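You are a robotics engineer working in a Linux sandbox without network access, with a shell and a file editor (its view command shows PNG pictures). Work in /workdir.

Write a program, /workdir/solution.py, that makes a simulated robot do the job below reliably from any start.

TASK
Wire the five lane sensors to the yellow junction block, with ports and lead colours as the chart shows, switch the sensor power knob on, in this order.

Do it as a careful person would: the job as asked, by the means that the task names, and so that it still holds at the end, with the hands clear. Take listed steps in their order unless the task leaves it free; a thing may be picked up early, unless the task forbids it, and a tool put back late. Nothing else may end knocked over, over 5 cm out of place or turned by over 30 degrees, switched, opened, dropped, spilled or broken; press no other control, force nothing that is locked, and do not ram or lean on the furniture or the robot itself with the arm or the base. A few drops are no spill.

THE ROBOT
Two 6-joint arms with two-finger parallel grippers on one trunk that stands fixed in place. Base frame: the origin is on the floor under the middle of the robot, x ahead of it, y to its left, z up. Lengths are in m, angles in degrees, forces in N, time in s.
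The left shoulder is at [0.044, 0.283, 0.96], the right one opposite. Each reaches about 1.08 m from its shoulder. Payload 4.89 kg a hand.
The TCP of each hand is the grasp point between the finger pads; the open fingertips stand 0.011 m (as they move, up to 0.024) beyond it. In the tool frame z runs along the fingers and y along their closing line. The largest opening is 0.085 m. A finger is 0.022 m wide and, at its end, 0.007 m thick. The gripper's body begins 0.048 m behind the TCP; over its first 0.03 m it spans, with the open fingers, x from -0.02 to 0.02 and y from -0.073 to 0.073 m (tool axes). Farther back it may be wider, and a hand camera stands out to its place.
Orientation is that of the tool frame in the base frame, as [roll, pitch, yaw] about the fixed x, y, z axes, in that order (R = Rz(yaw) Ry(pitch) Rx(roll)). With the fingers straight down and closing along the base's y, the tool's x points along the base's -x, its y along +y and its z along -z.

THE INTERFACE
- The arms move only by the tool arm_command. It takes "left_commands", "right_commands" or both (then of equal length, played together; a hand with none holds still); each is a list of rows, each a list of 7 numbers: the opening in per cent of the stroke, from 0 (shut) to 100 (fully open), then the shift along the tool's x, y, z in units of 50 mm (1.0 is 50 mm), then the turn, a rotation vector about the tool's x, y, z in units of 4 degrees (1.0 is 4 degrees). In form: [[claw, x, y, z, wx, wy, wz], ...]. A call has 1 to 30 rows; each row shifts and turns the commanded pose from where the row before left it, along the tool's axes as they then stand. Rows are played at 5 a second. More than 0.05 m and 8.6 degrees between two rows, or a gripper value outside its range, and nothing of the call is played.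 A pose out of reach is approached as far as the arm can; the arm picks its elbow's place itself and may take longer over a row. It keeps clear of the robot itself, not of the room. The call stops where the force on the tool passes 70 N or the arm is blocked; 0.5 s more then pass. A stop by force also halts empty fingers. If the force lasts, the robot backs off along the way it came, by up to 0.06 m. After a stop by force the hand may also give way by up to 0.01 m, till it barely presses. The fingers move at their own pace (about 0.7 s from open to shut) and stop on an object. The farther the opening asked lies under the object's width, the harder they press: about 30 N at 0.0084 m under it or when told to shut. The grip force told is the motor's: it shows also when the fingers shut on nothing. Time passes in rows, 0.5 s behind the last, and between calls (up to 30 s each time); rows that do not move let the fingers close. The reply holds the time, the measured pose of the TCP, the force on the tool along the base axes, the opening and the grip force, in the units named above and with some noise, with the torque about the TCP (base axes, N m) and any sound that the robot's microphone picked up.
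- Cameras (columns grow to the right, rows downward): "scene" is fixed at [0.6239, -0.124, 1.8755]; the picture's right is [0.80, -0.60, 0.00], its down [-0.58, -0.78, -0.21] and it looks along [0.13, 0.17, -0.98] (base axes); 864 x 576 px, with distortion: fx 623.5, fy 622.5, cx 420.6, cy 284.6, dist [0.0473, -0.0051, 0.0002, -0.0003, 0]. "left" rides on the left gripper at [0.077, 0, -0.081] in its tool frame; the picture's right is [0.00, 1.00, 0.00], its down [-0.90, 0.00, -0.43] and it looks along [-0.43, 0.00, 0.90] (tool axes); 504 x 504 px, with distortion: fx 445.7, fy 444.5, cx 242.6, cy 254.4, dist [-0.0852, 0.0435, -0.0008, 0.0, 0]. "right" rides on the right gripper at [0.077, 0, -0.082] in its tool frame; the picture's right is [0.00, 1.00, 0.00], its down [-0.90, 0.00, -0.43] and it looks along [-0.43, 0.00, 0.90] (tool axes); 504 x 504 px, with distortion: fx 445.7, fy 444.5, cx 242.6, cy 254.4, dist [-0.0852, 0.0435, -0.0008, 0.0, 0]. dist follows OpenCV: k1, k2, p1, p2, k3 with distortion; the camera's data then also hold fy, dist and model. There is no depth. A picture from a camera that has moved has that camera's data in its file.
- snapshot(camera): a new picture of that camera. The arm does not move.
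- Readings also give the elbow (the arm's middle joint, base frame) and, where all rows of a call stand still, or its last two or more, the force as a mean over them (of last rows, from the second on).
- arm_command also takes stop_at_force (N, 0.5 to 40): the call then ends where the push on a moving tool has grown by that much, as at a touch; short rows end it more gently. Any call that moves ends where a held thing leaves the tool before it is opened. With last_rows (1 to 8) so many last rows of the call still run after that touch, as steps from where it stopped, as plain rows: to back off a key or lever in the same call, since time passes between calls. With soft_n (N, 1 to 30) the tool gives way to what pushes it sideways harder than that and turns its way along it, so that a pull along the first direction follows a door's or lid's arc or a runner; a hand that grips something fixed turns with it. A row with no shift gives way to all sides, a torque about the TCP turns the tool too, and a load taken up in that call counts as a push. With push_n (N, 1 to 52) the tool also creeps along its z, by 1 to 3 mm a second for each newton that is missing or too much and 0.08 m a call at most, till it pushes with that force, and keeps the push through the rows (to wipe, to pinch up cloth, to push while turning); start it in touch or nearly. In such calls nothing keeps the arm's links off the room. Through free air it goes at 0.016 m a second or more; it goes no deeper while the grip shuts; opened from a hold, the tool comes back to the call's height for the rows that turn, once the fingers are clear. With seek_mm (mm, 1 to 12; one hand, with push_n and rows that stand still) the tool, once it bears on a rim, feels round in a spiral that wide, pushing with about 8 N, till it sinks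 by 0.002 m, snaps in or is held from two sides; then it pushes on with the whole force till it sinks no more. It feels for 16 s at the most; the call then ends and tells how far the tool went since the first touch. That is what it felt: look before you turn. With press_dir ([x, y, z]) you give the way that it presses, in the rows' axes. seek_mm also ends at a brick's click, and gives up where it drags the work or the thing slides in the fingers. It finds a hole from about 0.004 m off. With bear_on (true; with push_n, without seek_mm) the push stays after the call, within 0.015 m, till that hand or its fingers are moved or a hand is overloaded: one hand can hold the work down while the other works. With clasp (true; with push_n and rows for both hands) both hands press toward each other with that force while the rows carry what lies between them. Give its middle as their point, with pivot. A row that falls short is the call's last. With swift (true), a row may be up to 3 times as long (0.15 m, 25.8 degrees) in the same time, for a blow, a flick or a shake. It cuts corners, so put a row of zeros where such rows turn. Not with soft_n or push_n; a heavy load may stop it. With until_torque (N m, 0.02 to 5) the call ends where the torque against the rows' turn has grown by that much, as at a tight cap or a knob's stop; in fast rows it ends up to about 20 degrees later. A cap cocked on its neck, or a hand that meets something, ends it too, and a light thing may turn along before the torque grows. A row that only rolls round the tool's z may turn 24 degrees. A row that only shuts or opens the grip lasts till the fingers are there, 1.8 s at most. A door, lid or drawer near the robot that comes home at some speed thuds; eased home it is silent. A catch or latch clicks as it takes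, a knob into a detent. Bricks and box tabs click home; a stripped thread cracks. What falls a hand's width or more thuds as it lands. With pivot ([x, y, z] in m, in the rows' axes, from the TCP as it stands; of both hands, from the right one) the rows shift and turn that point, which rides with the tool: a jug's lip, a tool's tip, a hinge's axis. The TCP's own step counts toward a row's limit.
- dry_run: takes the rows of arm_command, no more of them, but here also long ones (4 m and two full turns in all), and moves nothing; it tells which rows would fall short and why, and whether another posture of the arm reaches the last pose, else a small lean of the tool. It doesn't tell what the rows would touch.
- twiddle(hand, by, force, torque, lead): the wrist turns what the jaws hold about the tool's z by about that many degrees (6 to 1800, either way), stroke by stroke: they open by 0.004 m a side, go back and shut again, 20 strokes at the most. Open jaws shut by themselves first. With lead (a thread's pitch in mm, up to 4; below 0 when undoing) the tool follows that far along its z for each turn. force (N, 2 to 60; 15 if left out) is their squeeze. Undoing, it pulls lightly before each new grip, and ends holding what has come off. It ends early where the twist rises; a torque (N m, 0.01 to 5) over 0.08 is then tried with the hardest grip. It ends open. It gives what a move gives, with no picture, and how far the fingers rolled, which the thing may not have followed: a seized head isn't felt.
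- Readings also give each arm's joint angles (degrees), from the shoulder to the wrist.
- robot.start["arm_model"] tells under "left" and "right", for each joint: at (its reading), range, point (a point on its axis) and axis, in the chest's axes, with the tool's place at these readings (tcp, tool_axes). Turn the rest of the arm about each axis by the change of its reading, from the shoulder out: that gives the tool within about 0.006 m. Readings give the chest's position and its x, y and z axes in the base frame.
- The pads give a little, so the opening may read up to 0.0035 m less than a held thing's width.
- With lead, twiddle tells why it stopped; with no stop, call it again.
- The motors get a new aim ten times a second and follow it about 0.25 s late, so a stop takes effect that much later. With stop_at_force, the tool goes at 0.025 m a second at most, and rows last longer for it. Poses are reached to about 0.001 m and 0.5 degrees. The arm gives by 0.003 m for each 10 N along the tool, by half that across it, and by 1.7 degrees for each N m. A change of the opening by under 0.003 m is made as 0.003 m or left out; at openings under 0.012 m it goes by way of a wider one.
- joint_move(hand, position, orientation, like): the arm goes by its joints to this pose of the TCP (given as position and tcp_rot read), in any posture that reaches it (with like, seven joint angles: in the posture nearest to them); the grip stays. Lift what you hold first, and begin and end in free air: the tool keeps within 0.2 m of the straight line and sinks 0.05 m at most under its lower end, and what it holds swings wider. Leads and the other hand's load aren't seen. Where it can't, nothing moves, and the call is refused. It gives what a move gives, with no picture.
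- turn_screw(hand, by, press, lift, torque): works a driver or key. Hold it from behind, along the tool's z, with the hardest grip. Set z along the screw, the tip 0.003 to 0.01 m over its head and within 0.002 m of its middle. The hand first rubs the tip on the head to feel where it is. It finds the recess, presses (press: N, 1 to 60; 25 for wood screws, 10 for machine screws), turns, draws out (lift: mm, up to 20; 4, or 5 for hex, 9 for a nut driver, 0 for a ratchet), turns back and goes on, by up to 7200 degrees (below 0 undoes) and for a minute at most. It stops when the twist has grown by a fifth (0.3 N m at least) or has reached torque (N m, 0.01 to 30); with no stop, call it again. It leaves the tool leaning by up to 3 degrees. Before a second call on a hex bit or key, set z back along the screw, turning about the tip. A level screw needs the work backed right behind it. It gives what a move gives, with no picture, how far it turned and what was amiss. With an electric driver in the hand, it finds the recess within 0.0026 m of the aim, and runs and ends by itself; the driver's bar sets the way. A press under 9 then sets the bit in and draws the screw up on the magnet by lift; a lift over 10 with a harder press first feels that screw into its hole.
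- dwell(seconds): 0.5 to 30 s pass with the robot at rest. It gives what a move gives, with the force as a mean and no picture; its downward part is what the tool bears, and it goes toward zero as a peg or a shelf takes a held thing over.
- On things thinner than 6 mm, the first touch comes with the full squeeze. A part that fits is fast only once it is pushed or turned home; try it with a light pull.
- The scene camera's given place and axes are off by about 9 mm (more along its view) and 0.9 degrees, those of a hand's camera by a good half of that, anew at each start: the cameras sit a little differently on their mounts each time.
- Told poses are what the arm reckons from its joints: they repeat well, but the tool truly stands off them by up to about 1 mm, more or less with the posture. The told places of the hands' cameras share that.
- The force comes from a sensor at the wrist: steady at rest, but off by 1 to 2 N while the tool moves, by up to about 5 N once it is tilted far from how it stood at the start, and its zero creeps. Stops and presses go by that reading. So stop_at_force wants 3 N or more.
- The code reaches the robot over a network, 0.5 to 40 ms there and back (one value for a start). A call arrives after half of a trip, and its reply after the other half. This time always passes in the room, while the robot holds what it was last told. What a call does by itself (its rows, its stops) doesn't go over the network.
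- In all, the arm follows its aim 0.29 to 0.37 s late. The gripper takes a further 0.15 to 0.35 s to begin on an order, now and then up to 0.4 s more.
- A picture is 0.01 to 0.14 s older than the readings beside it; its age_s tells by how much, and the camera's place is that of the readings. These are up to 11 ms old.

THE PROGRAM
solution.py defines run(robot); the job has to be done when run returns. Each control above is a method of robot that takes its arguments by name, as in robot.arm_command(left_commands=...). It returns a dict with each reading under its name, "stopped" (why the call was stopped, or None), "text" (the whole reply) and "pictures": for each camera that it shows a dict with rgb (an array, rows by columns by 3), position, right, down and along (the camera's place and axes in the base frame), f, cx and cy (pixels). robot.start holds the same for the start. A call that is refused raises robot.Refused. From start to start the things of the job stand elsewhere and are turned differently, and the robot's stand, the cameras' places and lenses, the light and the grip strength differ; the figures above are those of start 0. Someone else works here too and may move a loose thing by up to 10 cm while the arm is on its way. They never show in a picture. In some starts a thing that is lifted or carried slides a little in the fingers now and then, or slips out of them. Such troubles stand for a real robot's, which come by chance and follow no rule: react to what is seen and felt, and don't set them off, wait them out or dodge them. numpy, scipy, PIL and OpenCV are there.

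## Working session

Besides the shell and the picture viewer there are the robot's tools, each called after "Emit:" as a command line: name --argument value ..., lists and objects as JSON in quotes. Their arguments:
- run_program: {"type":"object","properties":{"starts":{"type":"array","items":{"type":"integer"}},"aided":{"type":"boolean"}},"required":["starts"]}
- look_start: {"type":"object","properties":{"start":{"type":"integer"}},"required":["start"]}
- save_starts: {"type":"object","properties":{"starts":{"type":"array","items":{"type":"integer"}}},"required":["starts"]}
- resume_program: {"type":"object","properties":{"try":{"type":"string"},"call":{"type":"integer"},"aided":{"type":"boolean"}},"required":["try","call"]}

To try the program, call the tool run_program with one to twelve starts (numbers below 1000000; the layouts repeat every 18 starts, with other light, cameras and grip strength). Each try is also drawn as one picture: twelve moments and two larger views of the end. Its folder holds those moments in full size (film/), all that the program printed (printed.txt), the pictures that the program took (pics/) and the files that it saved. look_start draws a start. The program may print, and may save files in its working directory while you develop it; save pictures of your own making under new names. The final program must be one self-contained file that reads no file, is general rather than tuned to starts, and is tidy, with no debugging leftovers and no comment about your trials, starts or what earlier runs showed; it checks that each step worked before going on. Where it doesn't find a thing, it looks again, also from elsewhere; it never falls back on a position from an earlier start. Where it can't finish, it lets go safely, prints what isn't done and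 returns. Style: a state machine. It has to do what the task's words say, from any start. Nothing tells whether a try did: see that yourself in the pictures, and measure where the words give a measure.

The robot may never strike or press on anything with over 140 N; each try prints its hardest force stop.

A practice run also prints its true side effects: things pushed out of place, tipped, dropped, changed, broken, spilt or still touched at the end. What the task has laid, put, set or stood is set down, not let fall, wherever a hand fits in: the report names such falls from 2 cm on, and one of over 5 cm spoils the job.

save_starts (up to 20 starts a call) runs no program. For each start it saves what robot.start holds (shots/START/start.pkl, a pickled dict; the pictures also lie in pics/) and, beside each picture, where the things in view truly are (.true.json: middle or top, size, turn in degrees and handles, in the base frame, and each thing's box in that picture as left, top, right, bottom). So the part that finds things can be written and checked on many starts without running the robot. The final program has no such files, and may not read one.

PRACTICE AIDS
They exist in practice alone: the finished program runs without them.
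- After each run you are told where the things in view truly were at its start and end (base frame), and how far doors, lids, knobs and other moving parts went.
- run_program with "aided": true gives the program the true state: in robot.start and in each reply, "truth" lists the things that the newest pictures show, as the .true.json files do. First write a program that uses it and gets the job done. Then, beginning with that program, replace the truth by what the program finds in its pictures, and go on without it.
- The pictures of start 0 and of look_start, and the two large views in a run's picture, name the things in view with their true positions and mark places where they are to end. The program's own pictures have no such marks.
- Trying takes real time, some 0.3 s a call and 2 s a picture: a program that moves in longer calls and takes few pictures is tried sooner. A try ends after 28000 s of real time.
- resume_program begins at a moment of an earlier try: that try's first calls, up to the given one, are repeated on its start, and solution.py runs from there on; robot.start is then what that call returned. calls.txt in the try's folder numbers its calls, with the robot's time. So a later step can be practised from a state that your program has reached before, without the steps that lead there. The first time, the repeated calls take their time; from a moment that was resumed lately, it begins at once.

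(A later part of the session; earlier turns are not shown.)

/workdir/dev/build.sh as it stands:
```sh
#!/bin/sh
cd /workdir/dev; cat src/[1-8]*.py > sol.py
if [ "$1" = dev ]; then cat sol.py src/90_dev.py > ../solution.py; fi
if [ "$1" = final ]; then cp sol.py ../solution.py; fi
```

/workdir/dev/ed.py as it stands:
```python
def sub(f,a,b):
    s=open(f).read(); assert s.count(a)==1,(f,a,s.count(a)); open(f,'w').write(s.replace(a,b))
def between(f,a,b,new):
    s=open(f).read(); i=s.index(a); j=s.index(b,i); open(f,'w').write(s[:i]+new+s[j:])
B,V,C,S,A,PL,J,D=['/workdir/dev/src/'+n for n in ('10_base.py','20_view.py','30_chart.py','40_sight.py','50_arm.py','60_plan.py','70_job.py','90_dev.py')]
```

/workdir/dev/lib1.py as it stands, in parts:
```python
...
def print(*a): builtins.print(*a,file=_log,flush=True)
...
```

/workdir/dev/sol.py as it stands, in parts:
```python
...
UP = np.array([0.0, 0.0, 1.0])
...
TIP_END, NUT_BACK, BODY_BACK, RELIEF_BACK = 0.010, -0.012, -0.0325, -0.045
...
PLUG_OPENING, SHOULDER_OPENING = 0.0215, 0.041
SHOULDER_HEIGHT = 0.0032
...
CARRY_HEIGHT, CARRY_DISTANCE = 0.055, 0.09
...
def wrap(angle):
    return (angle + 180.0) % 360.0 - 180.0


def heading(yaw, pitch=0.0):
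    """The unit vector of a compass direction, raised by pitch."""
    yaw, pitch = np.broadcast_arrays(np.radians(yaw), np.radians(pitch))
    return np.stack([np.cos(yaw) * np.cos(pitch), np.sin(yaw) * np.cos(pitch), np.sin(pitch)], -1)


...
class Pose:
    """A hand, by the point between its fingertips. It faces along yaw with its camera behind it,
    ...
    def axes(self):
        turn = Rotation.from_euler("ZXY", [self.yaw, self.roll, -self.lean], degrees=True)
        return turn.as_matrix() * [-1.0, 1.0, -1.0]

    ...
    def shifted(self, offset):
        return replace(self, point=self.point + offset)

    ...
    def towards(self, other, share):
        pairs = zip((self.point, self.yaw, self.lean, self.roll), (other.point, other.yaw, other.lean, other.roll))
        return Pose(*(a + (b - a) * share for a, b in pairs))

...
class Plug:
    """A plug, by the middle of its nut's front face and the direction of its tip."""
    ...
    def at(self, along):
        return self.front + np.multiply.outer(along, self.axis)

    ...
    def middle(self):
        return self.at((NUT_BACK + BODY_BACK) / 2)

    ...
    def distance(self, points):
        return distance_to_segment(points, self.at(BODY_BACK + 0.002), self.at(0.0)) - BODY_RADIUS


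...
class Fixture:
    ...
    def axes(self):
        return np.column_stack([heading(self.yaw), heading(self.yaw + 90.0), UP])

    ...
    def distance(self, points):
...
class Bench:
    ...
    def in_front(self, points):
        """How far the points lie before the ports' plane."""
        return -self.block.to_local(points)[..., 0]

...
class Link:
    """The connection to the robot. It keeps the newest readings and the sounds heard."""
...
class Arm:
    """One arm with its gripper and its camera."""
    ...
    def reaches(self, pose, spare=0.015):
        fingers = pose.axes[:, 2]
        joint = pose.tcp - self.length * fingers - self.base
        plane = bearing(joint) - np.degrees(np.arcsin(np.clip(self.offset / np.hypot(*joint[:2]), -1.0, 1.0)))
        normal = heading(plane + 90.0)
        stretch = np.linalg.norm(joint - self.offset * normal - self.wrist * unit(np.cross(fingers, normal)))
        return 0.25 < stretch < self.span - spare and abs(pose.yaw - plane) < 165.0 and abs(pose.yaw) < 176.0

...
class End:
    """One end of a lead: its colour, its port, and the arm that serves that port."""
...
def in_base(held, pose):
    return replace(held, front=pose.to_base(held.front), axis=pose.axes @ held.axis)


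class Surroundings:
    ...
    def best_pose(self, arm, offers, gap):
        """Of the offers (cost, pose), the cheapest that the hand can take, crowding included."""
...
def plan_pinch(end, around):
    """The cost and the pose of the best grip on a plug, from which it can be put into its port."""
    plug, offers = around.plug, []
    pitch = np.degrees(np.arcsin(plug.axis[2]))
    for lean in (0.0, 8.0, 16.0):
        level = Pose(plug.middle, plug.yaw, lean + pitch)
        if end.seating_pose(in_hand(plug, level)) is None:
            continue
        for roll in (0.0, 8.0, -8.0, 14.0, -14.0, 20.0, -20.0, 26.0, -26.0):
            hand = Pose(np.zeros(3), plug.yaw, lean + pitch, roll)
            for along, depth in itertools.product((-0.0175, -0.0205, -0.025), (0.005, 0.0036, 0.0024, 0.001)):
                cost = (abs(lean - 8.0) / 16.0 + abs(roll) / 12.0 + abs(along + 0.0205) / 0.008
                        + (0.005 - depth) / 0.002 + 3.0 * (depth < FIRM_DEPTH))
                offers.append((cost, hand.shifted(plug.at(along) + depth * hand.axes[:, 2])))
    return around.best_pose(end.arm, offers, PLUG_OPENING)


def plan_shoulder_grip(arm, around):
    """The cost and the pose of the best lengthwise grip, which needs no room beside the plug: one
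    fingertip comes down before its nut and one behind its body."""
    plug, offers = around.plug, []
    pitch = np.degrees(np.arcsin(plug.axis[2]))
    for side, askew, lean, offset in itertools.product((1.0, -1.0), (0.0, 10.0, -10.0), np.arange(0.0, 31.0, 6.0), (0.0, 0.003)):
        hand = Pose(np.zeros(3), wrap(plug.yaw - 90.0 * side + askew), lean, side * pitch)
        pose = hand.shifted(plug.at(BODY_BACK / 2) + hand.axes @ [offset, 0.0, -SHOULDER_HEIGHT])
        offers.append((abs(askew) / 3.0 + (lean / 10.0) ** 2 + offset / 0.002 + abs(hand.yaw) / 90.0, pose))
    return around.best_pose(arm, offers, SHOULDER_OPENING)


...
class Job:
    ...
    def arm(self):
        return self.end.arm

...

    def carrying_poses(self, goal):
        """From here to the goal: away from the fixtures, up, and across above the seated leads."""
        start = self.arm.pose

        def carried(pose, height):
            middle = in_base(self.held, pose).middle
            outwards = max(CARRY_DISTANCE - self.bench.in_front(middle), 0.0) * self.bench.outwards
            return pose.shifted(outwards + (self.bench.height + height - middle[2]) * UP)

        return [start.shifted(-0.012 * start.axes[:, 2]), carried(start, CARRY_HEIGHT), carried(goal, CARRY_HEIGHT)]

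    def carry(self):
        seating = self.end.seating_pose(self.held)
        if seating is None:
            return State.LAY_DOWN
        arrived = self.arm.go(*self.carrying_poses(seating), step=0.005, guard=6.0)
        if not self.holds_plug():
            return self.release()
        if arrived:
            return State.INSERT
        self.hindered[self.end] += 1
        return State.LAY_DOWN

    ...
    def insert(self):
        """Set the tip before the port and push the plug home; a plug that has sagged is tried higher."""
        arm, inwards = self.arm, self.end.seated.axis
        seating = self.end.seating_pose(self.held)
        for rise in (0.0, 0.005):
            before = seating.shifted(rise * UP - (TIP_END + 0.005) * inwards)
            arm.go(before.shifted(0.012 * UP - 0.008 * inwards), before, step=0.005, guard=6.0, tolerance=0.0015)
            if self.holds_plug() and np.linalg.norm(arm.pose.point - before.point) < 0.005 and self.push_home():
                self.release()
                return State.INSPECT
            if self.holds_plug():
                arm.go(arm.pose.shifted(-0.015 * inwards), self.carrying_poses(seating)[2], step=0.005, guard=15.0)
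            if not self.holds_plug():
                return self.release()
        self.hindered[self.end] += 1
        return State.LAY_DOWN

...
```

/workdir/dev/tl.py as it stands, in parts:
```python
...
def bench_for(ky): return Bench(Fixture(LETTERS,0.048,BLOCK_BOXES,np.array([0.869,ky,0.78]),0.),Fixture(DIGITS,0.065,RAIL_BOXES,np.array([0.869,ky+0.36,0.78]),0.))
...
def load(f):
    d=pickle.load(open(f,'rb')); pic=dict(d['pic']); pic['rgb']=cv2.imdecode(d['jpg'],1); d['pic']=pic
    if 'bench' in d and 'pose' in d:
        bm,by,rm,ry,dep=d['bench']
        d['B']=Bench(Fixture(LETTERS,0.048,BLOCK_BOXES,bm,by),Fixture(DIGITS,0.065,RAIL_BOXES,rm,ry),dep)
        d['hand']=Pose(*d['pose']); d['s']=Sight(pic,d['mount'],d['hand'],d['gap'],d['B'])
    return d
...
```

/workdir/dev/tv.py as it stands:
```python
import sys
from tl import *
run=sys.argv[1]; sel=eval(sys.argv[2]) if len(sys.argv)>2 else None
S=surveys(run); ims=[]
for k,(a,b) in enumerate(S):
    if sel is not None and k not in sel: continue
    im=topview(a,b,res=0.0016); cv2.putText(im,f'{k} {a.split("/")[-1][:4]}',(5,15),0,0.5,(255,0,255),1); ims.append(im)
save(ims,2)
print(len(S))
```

View /workdir/dev/o.png

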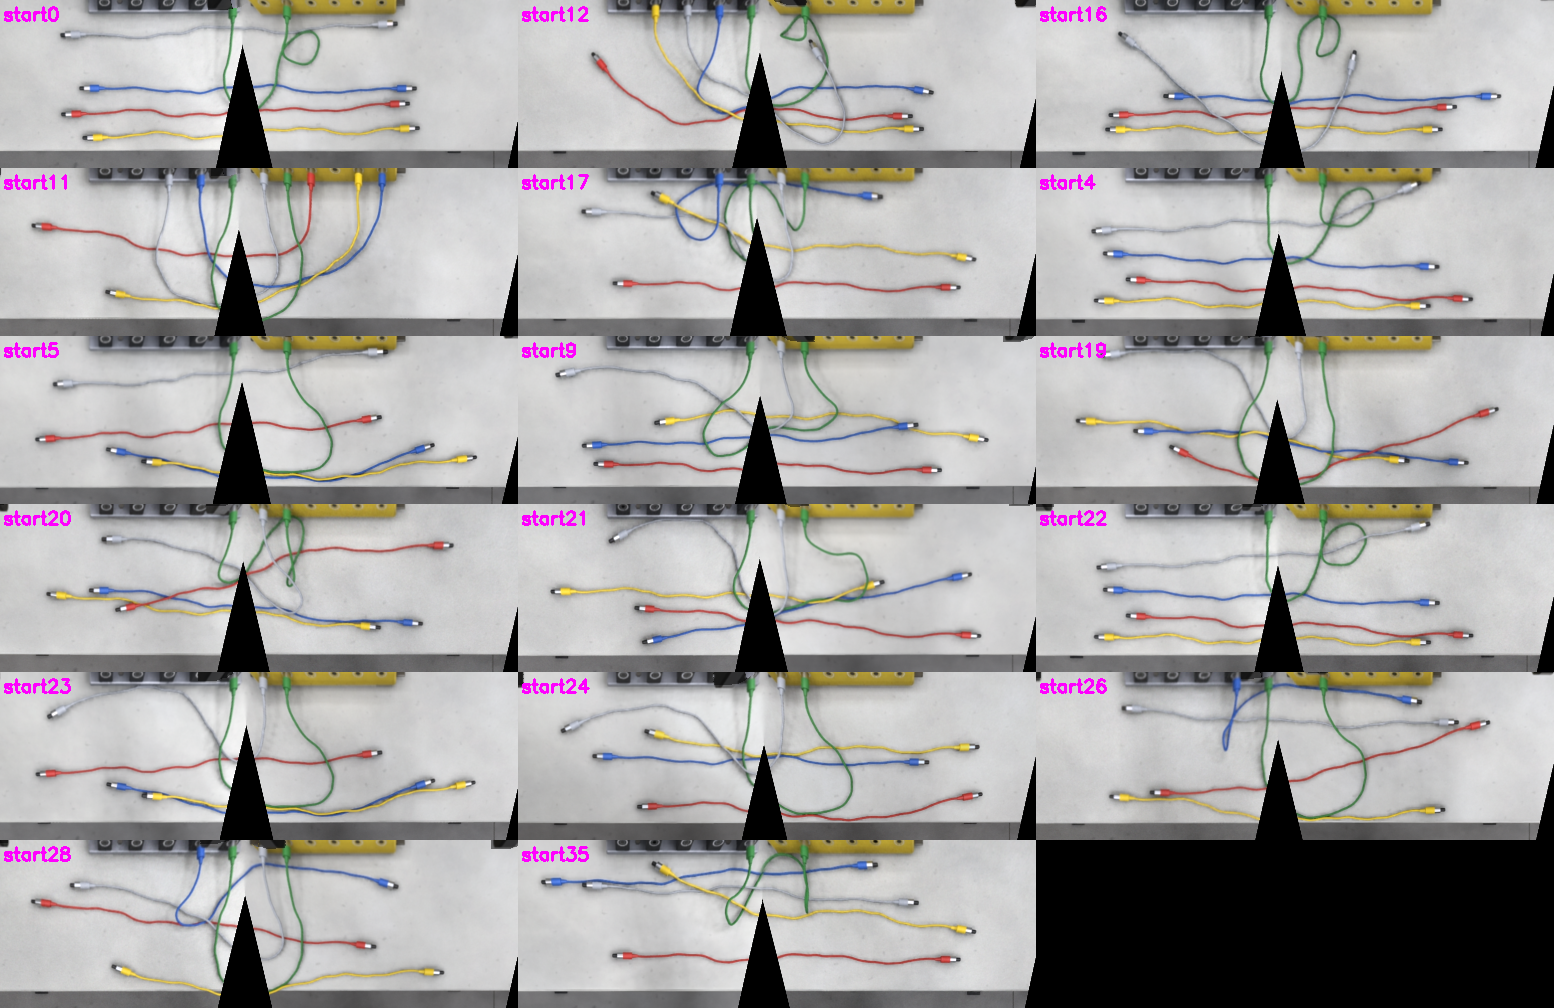

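```bash
cd /workdir && python dev/tv.py 011_start24 'range(0,8)'
```

```text
12
```

View /workdir/dev/o.png

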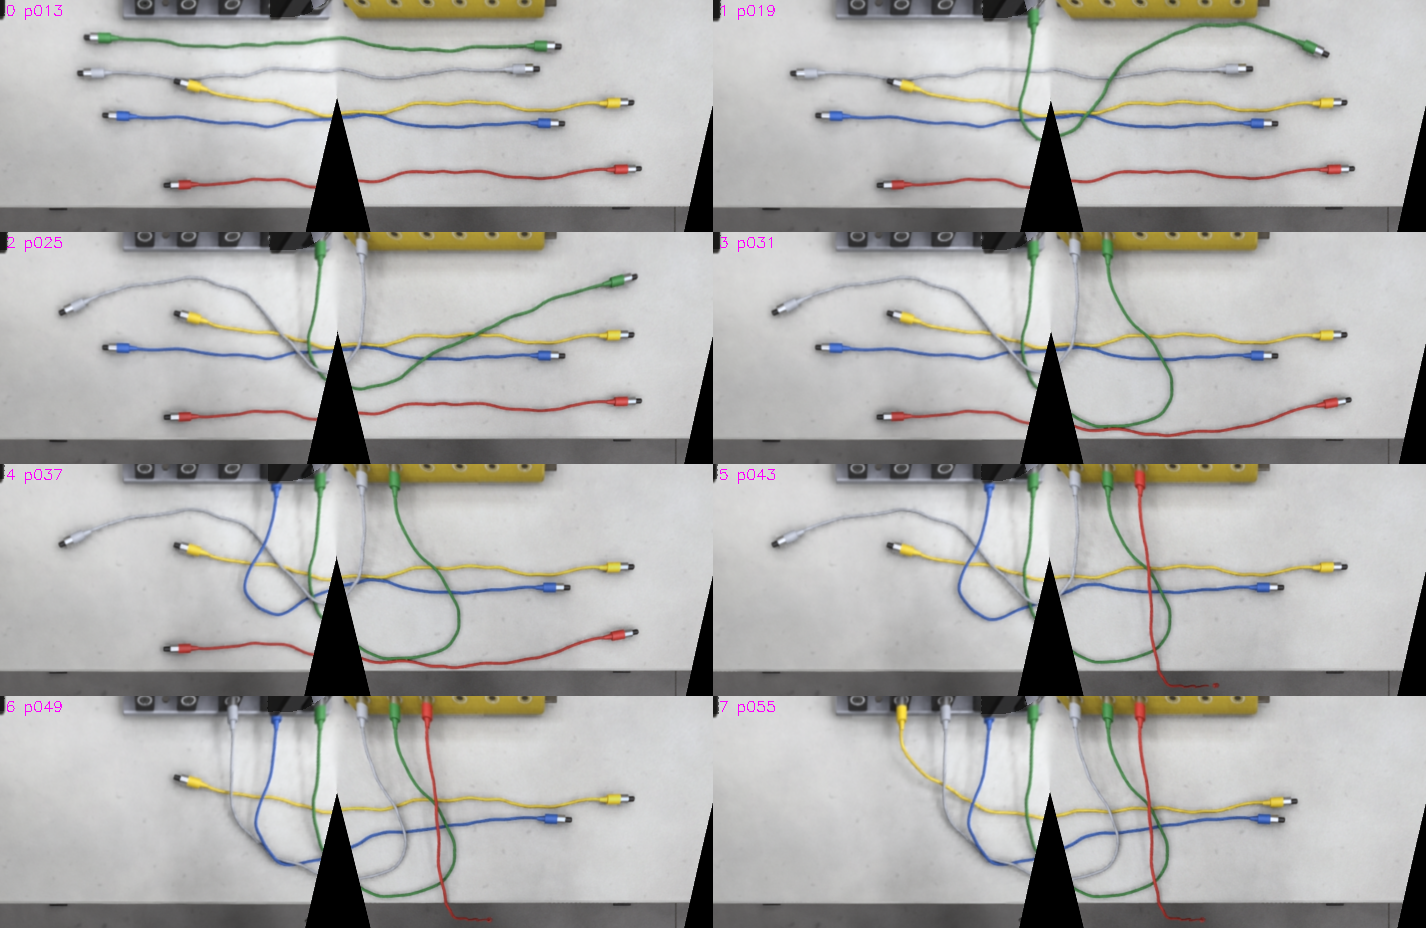

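```bash
cd /workdir && ls runs/011_start24 | grep -v pkl; ls runs/011_start24/film; python dev/tv.py 011_start32 '[0,1,2,3,5,6,7,8,12,14,16,18]'; grep -n "==" runs/011_start24/log.txt | sed -n 38,50p
```

```text
calls.txt
film
film.png
log.txt
pics
printed.txt
solution.py
00_0s.png
01_19s.png
02_41s.png
03_81s.png
04_110s.png
05_141s.png
06_179s.png
07_229s.png
08_287s.png
09_399s.png
10_500s.png
11_589s.png
28
150:283 == SURVEY  call 137
154:287 == CHOOSE  call 140
156:287 == EXAMINE grey 3 h0 call 140
160:294 == PINCH grey 3 h0 call 142
166:303 == CARRY grey 3 h0 call 148
169:316 == INSERT grey 3 h0 call 151
173:328 == INSPECT grey 3 h0 call 157
176:330 == SURVEY  call 159
180:334 == CHOOSE  call 162
182:334 == EXAMINE yellow 2 h0 call 162
186:339 == PINCH yellow 2 h0 call 164
192:349 == CARRY yellow 2 h0 call 170
195:354 == INSERT yellow 2 h0 call 172
```

View /workdir/dev/o.png

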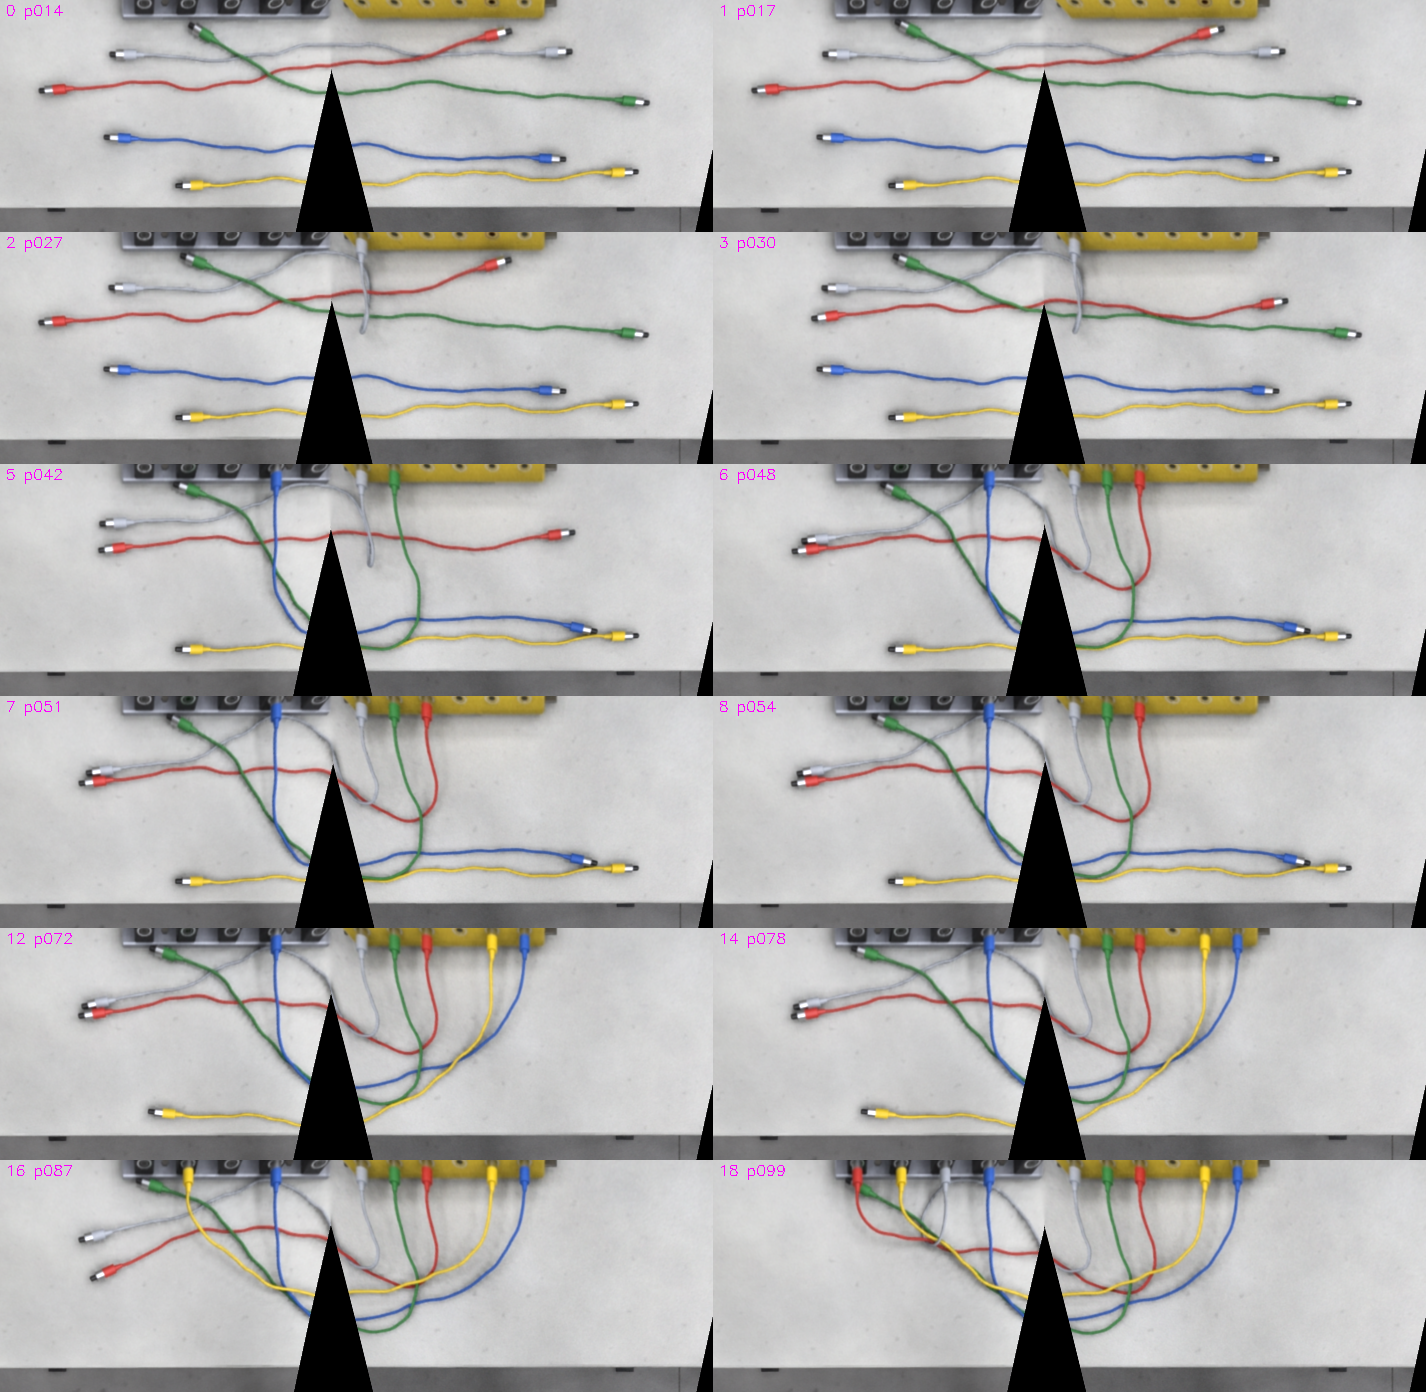

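```bash
cd /workdir && cat > dev/fm.py <<'E'
from tl import *
import sys
s=pickle.load(open('shots/0/start.pkl','rb'))
class R: start=s
link=Link(R); arms={k:Arm(link,k) for k in ('left','right')}
class Ar(Surroundings):
    def __init__(s,plug,bench): s.plug,s.bench,s.others=plug,bench,[]
    def crowding(s,*a): return 0
for ky in (-0.175,0.025):
  B=bench_for(ky)
  for side,fx,name,yy in (('left',B.rail,'5',0.08),('right',B.block,'A',-0.08)):
    print(ky,side)
    end=End('green',fx,name,arms[side]); sg=1 if side=='left' else -1
    for yaw in range(0,181,15):
        row=''
        for d in (0.0,0.005,0.01,0.015,0.02,0.025,0.03,0.04,0.05):
            p=Plug('green',np.array([0.8,fx.middle[1]+yy,0.7475]),heading(sg*yaw))
            pts=p.at(np.linspace(RELIEF_BACK,TIP_END,12)); rad=np.interp(np.linspace(RELIEF_BACK,TIP_END,12),[-.045,-.033,-.0325,0,.0001,.01],[.003,.0044,.0075,.0075,.004,.004])
            p.front[0]+=(B.distance(pts)-rad*abs(np.sin(np.radians(yaw)))).min()-d
            a=Ar(p,B); c,h=plan_pinch(end,a); c2,h2=plan_shoulder_grip(end.arm,a)
            row+=(f' p{h.lean:2.0f}/{h.roll:3.0f}/{c:4.1f}' if h else ' '*13)+(f' s{h2.lean:2.0f}|' if h2 else '    |')
        print(f'{yaw:4d}',row)
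  break
E
python - <<'E'
import sys; sys.path.insert(0,'dev')
from ed import *
between(PL,"    for side, askew, lean, offset in","    return around.best_pose(arm, offers, SHOULDER_OPENING)",'''    for side, lean, offset in itertools.product((1.0, -1.0), np.arange(0.0, 43.0, 6.0), (0.0, 0.003)):
        hand = Pose(np.zeros(3), wrap(plug.yaw - 90.0 * side), lean, side * pitch)
        pose = hand.shifted(plug.at(BODY_BACK / 2) + hand.axes @ [offset, 0.0, -SHOULDER_HEIGHT])
        offers.append(((lean / 10.0) ** 2 + offset / 0.002 + abs(hand.yaw) / 90.0, pose))
''')
sub(PL,"for lean in (0.0, 8.0, 16.0):","for lean in (0.0, 8.0, 16.0, 24.0, 32.0):")
E
sh dev/build.sh; python dev/fm.py
```

```text
-0.175 left
   0  p 8/  0/ 0.0    | p 8/  0/ 0.0    | p 8/  0/ 0.0    | p 8/  0/ 0.0    | p 8/  0/ 0.0    | p 8/  0/ 0.0 s 0| p 8/  0/ 0.0 s 0| p 8/  0/ 0.0 s 0| p 8/  0/ 0.0 s 0|
  15  p 8/  0/ 0.0    | p 8/  0/ 0.0    | p 8/  0/ 0.0    | p 8/  0/ 0.0    | p 8/  0/ 0.0 s18| p 8/  0/ 0.0 s 0| p 8/  0/ 0.0 s 0| p 8/  0/ 0.0 s 0| p 8/  0/ 0.0 s 0|
  30  p 8/  0/ 0.0    | p 8/  0/ 0.0 s36| p 8/  0/ 0.0 s24| p 8/  0/ 0.0 s18| p 8/  0/ 0.0 s12| p 8/  0/ 0.0 s 0| p 8/  0/ 0.0 s 0| p 8/  0/ 0.0 s 0| p 8/  0/ 0.0 s 0|
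  45  p16/  0/ 1.1 s24| p16/  0/ 0.5 s18| p 8/  0/ 0.0 s12| p 8/  0/ 0.0 s12| p 8/  0/ 0.0 s 6| p 8/  0/ 0.0 s 0| p 8/  0/ 0.0 s 0| p 8/  0/ 0.0 s 0| p 8/  0/ 0.0 s 0|
  60  p24/ -8/ 7.2 s18| p16/ -8/ 3.0 s12| p24/  0/ 1.7 s12| p16/  0/ 0.5 s 6| p 8/  0/ 0.0 s 0| p 8/  0/ 0.0 s 0| p 8/  0/ 0.0 s 0| p 8/  0/ 0.0 s 0| p 8/  0/ 0.0 s 0|
  75               s12|              s 6| p 8/-14/ 6.7 s 0| p 0/-14/ 3.0 s 0| p 8/ -8/ 2.0 s 0| p 0/ -8/ 1.9 s 0| p16/  0/ 0.5 s 0| p 8/  0/ 0.0 s 0| p 8/  0/ 0.0 s 0|
  90               s 0|              s 0|              s 0|              s 0| p 0/-14/ 3.0 s 0| p 0/ -8/ 1.9 s 0| p 0/ -8/ 1.9 s 0| p 8/  0/ 0.0 s 0| p 8/  0/ 0.0 s 0|
 105               s12|              s 6|              s 6|              s 0| p 0/-14/ 3.0 s 0| p 0/ -8/ 1.9 s 0| p 0/ -8/ 1.9 s 0| p 0/  0/ 0.5 s 0| p 8/  0/ 0.0 s 0|
 120               s18|              s12|              s12| p 0/-14/ 3.0 s 6| p 0/ -8/ 1.9 s 0| p 0/  0/ 1.6 s 0| p 0/  0/ 1.2 s 0| p 8/  0/ 0.0 s 0| p 8/  0/ 0.0 s 0|
 135               s24| p 0/-14/ 3.3 s18| p 0/ -8/ 2.2 s12| p 0/ -8/ 1.9 s12| p 0/  0/ 0.9 s 6| p 0/  0/ 0.5 s 0| p 8/  0/ 0.0 s 0| p 8/  0/ 0.0 s 0| p 8/  0/ 0.0 s 0|
 150  p 0/ -8/ 2.2 s42| p 0/  0/ 1.6 s30| p 0/  0/ 0.5 s24| p 0/  0/ 1.8 s12| p 8/  0/ 0.0 s 6| p 0/  0/ 1.8 s 0| p 0/  0/ 0.5 s 0| p 8/  0/ 0.0 s 0| p 8/  0/ 0.0 s 0|
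 165  p 0/  8/ 1.9    | p 0/  8/ 1.9    | p 0/  8/ 1.9    | p 0/  8/ 1.9 s24| p 0/  8/ 2.4 s12|              s 0|              s 0| p 0/  8/ 1.9 s 0| p 0/  8/ 1.9 s 0|
 180                  |                 |                 |                 |                 |              s 0|              s 0|              s 0|              s 0|
-0.175 right
   0  p 8/  0/ 0.0    | p 8/  0/ 0.0    | p 8/  0/ 0.0    | p 8/  0/ 0.0    | p 8/  0/ 0.0    | p 8/  0/ 0.0    | p 8/  0/ 0.0    | p 8/  0/ 0.0 s 0| p 8/  0/ 0.0 s 0|
  15  p 8/  0/ 0.0    | p 8/  0/ 0.0    | p 8/  0/ 0.0    | p 8/  0/ 0.0    | p 8/  0/ 0.0    | p 8/  0/ 0.0    | p 8/  0/ 0.0 s18| p 8/  0/ 0.0 s 0| p 8/  0/ 0.0 s 0|
  30  p16/  0/ 0.5    | p 8/  0/ 0.0    | p 8/  0/ 0.0    | p 8/  0/ 0.0 s36| p 8/  0/ 0.0 s24| p 8/  0/ 0.0 s18| p 8/  0/ 0.0 s12| p 8/  0/ 0.0 s 0| p 8/  0/ 0.0 s 0|
  45  p32/  0/ 2.8    | p24/  0/ 1.7 s36| p16/  0/ 1.1 s24| p16/  0/ 0.5 s18| p 8/  0/ 0.0 s12| p 8/  0/ 0.0 s12| p 8/  0/ 0.0 s 6| p 8/  0/ 0.0 s 0| p 8/  0/ 0.0 s 0|
  60               s36|              s24| p24/  8/ 7.2 s18| p16/  8/ 3.0 s12| p24/  0/ 1.7 s12| p16/  0/ 0.5 s 6| p 8/  0/ 0.0 s 0| p 8/  0/ 0.0 s 0| p 8/  0/ 0.0 s 0|
  75               s30|              s18|              s12|              s 6| p 8/ 14/ 6.7 s 0| p 0/ 14/ 3.0 s 0| p 8/  8/ 2.0 s 0| p16/  0/ 0.5 s 0| p 8/  0/ 0.0 s 0|
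  90               s12|              s12|              s 0|              s 0|              s 0|              s 0| p 0/ 14/ 3.0 s 0| p 0/  8/ 1.9 s 0| p 8/  0/ 0.0 s 0|
 105               s30|              s18|              s12|              s 6|              s 6|              s 0| p 0/ 14/ 3.0 s 0| p 0/  8/ 1.9 s 0| p 0/  0/ 0.5 s 0|
 120               s36|              s24|              s18|              s12|              s12| p 0/ 14/ 3.0 s 6| p 0/  8/ 1.9 s 0| p 0/  0/ 1.2 s 0| p 8/  0/ 0.0 s 0|
 135               s42|              s30|              s24|              s18| p 0/ 14/ 3.3 s12| p 0/ 14/ 3.0 s12| p 0/  8/ 1.9 s 6| p 0/  0/ 0.5 s 0| p 8/  0/ 0.0 s 0|
 150                  |                 |              s42| p 0/  8/ 2.2 s30| p 0/  8/ 1.9 s24| p 0/  0/ 0.5 s12| p 0/  0/ 0.5 s 6| p 8/  0/ 0.0 s 0| p 8/  0/ 0.0 s 0|
 165                  |                 | p 0/ -8/ 2.8    | p 0/ -8/ 2.8    | p 0/ -8/ 2.8    | p 0/ -8/ 2.8 s24| p 0/ -8/ 2.8 s12| p 0/ -8/ 2.8 s 0| p 0/ -8/ 2.8 s 0|
 180                  |                 |                 |                 |                 |                 |                 |              s 0|              s 0|
```

```bash
cd /workdir && python - <<'E'
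import sys; sys.path.insert(0,'dev')
from ed import *
between(J,"    def carrying_poses(self, goal):","    def carry(self):",'''    def carrying_poses(self, goal):
        """From here to the goal: away from the fixtures, up, and across above the seated leads. The
        plug is turned last, so that it doesn't push the slack of its lead towards the bench's edge."""
        start = self.arm.pose

        def carried(pose, share):
            turned = replace(start.towards(goal, share), point=pose.point)
            middle = in_base(self.held, pose).middle
            outwards = max(CARRY_DISTANCE - self.bench.in_front(middle), 0.0) * self.bench.outwards
            return turned.shifted(outwards + (self.bench.height + CARRY_HEIGHT - middle[2]) * UP)

        share = next((share for share in (0.0, 0.25, 0.5, 0.75) if self.arm.reaches(carried(goal, share))), 1.0)
        return [start.shifted(-0.012 * start.axes[:, 2]), carried(start, 0.0), carried(goal, share), carried(goal, 1.0)]

''')
sub(J,"self.carrying_poses(seating)[2]","self.carrying_poses(seating)[-1]")
E
sh dev/build.sh; sh dev/build.sh dev
```

```text
(no output)
```

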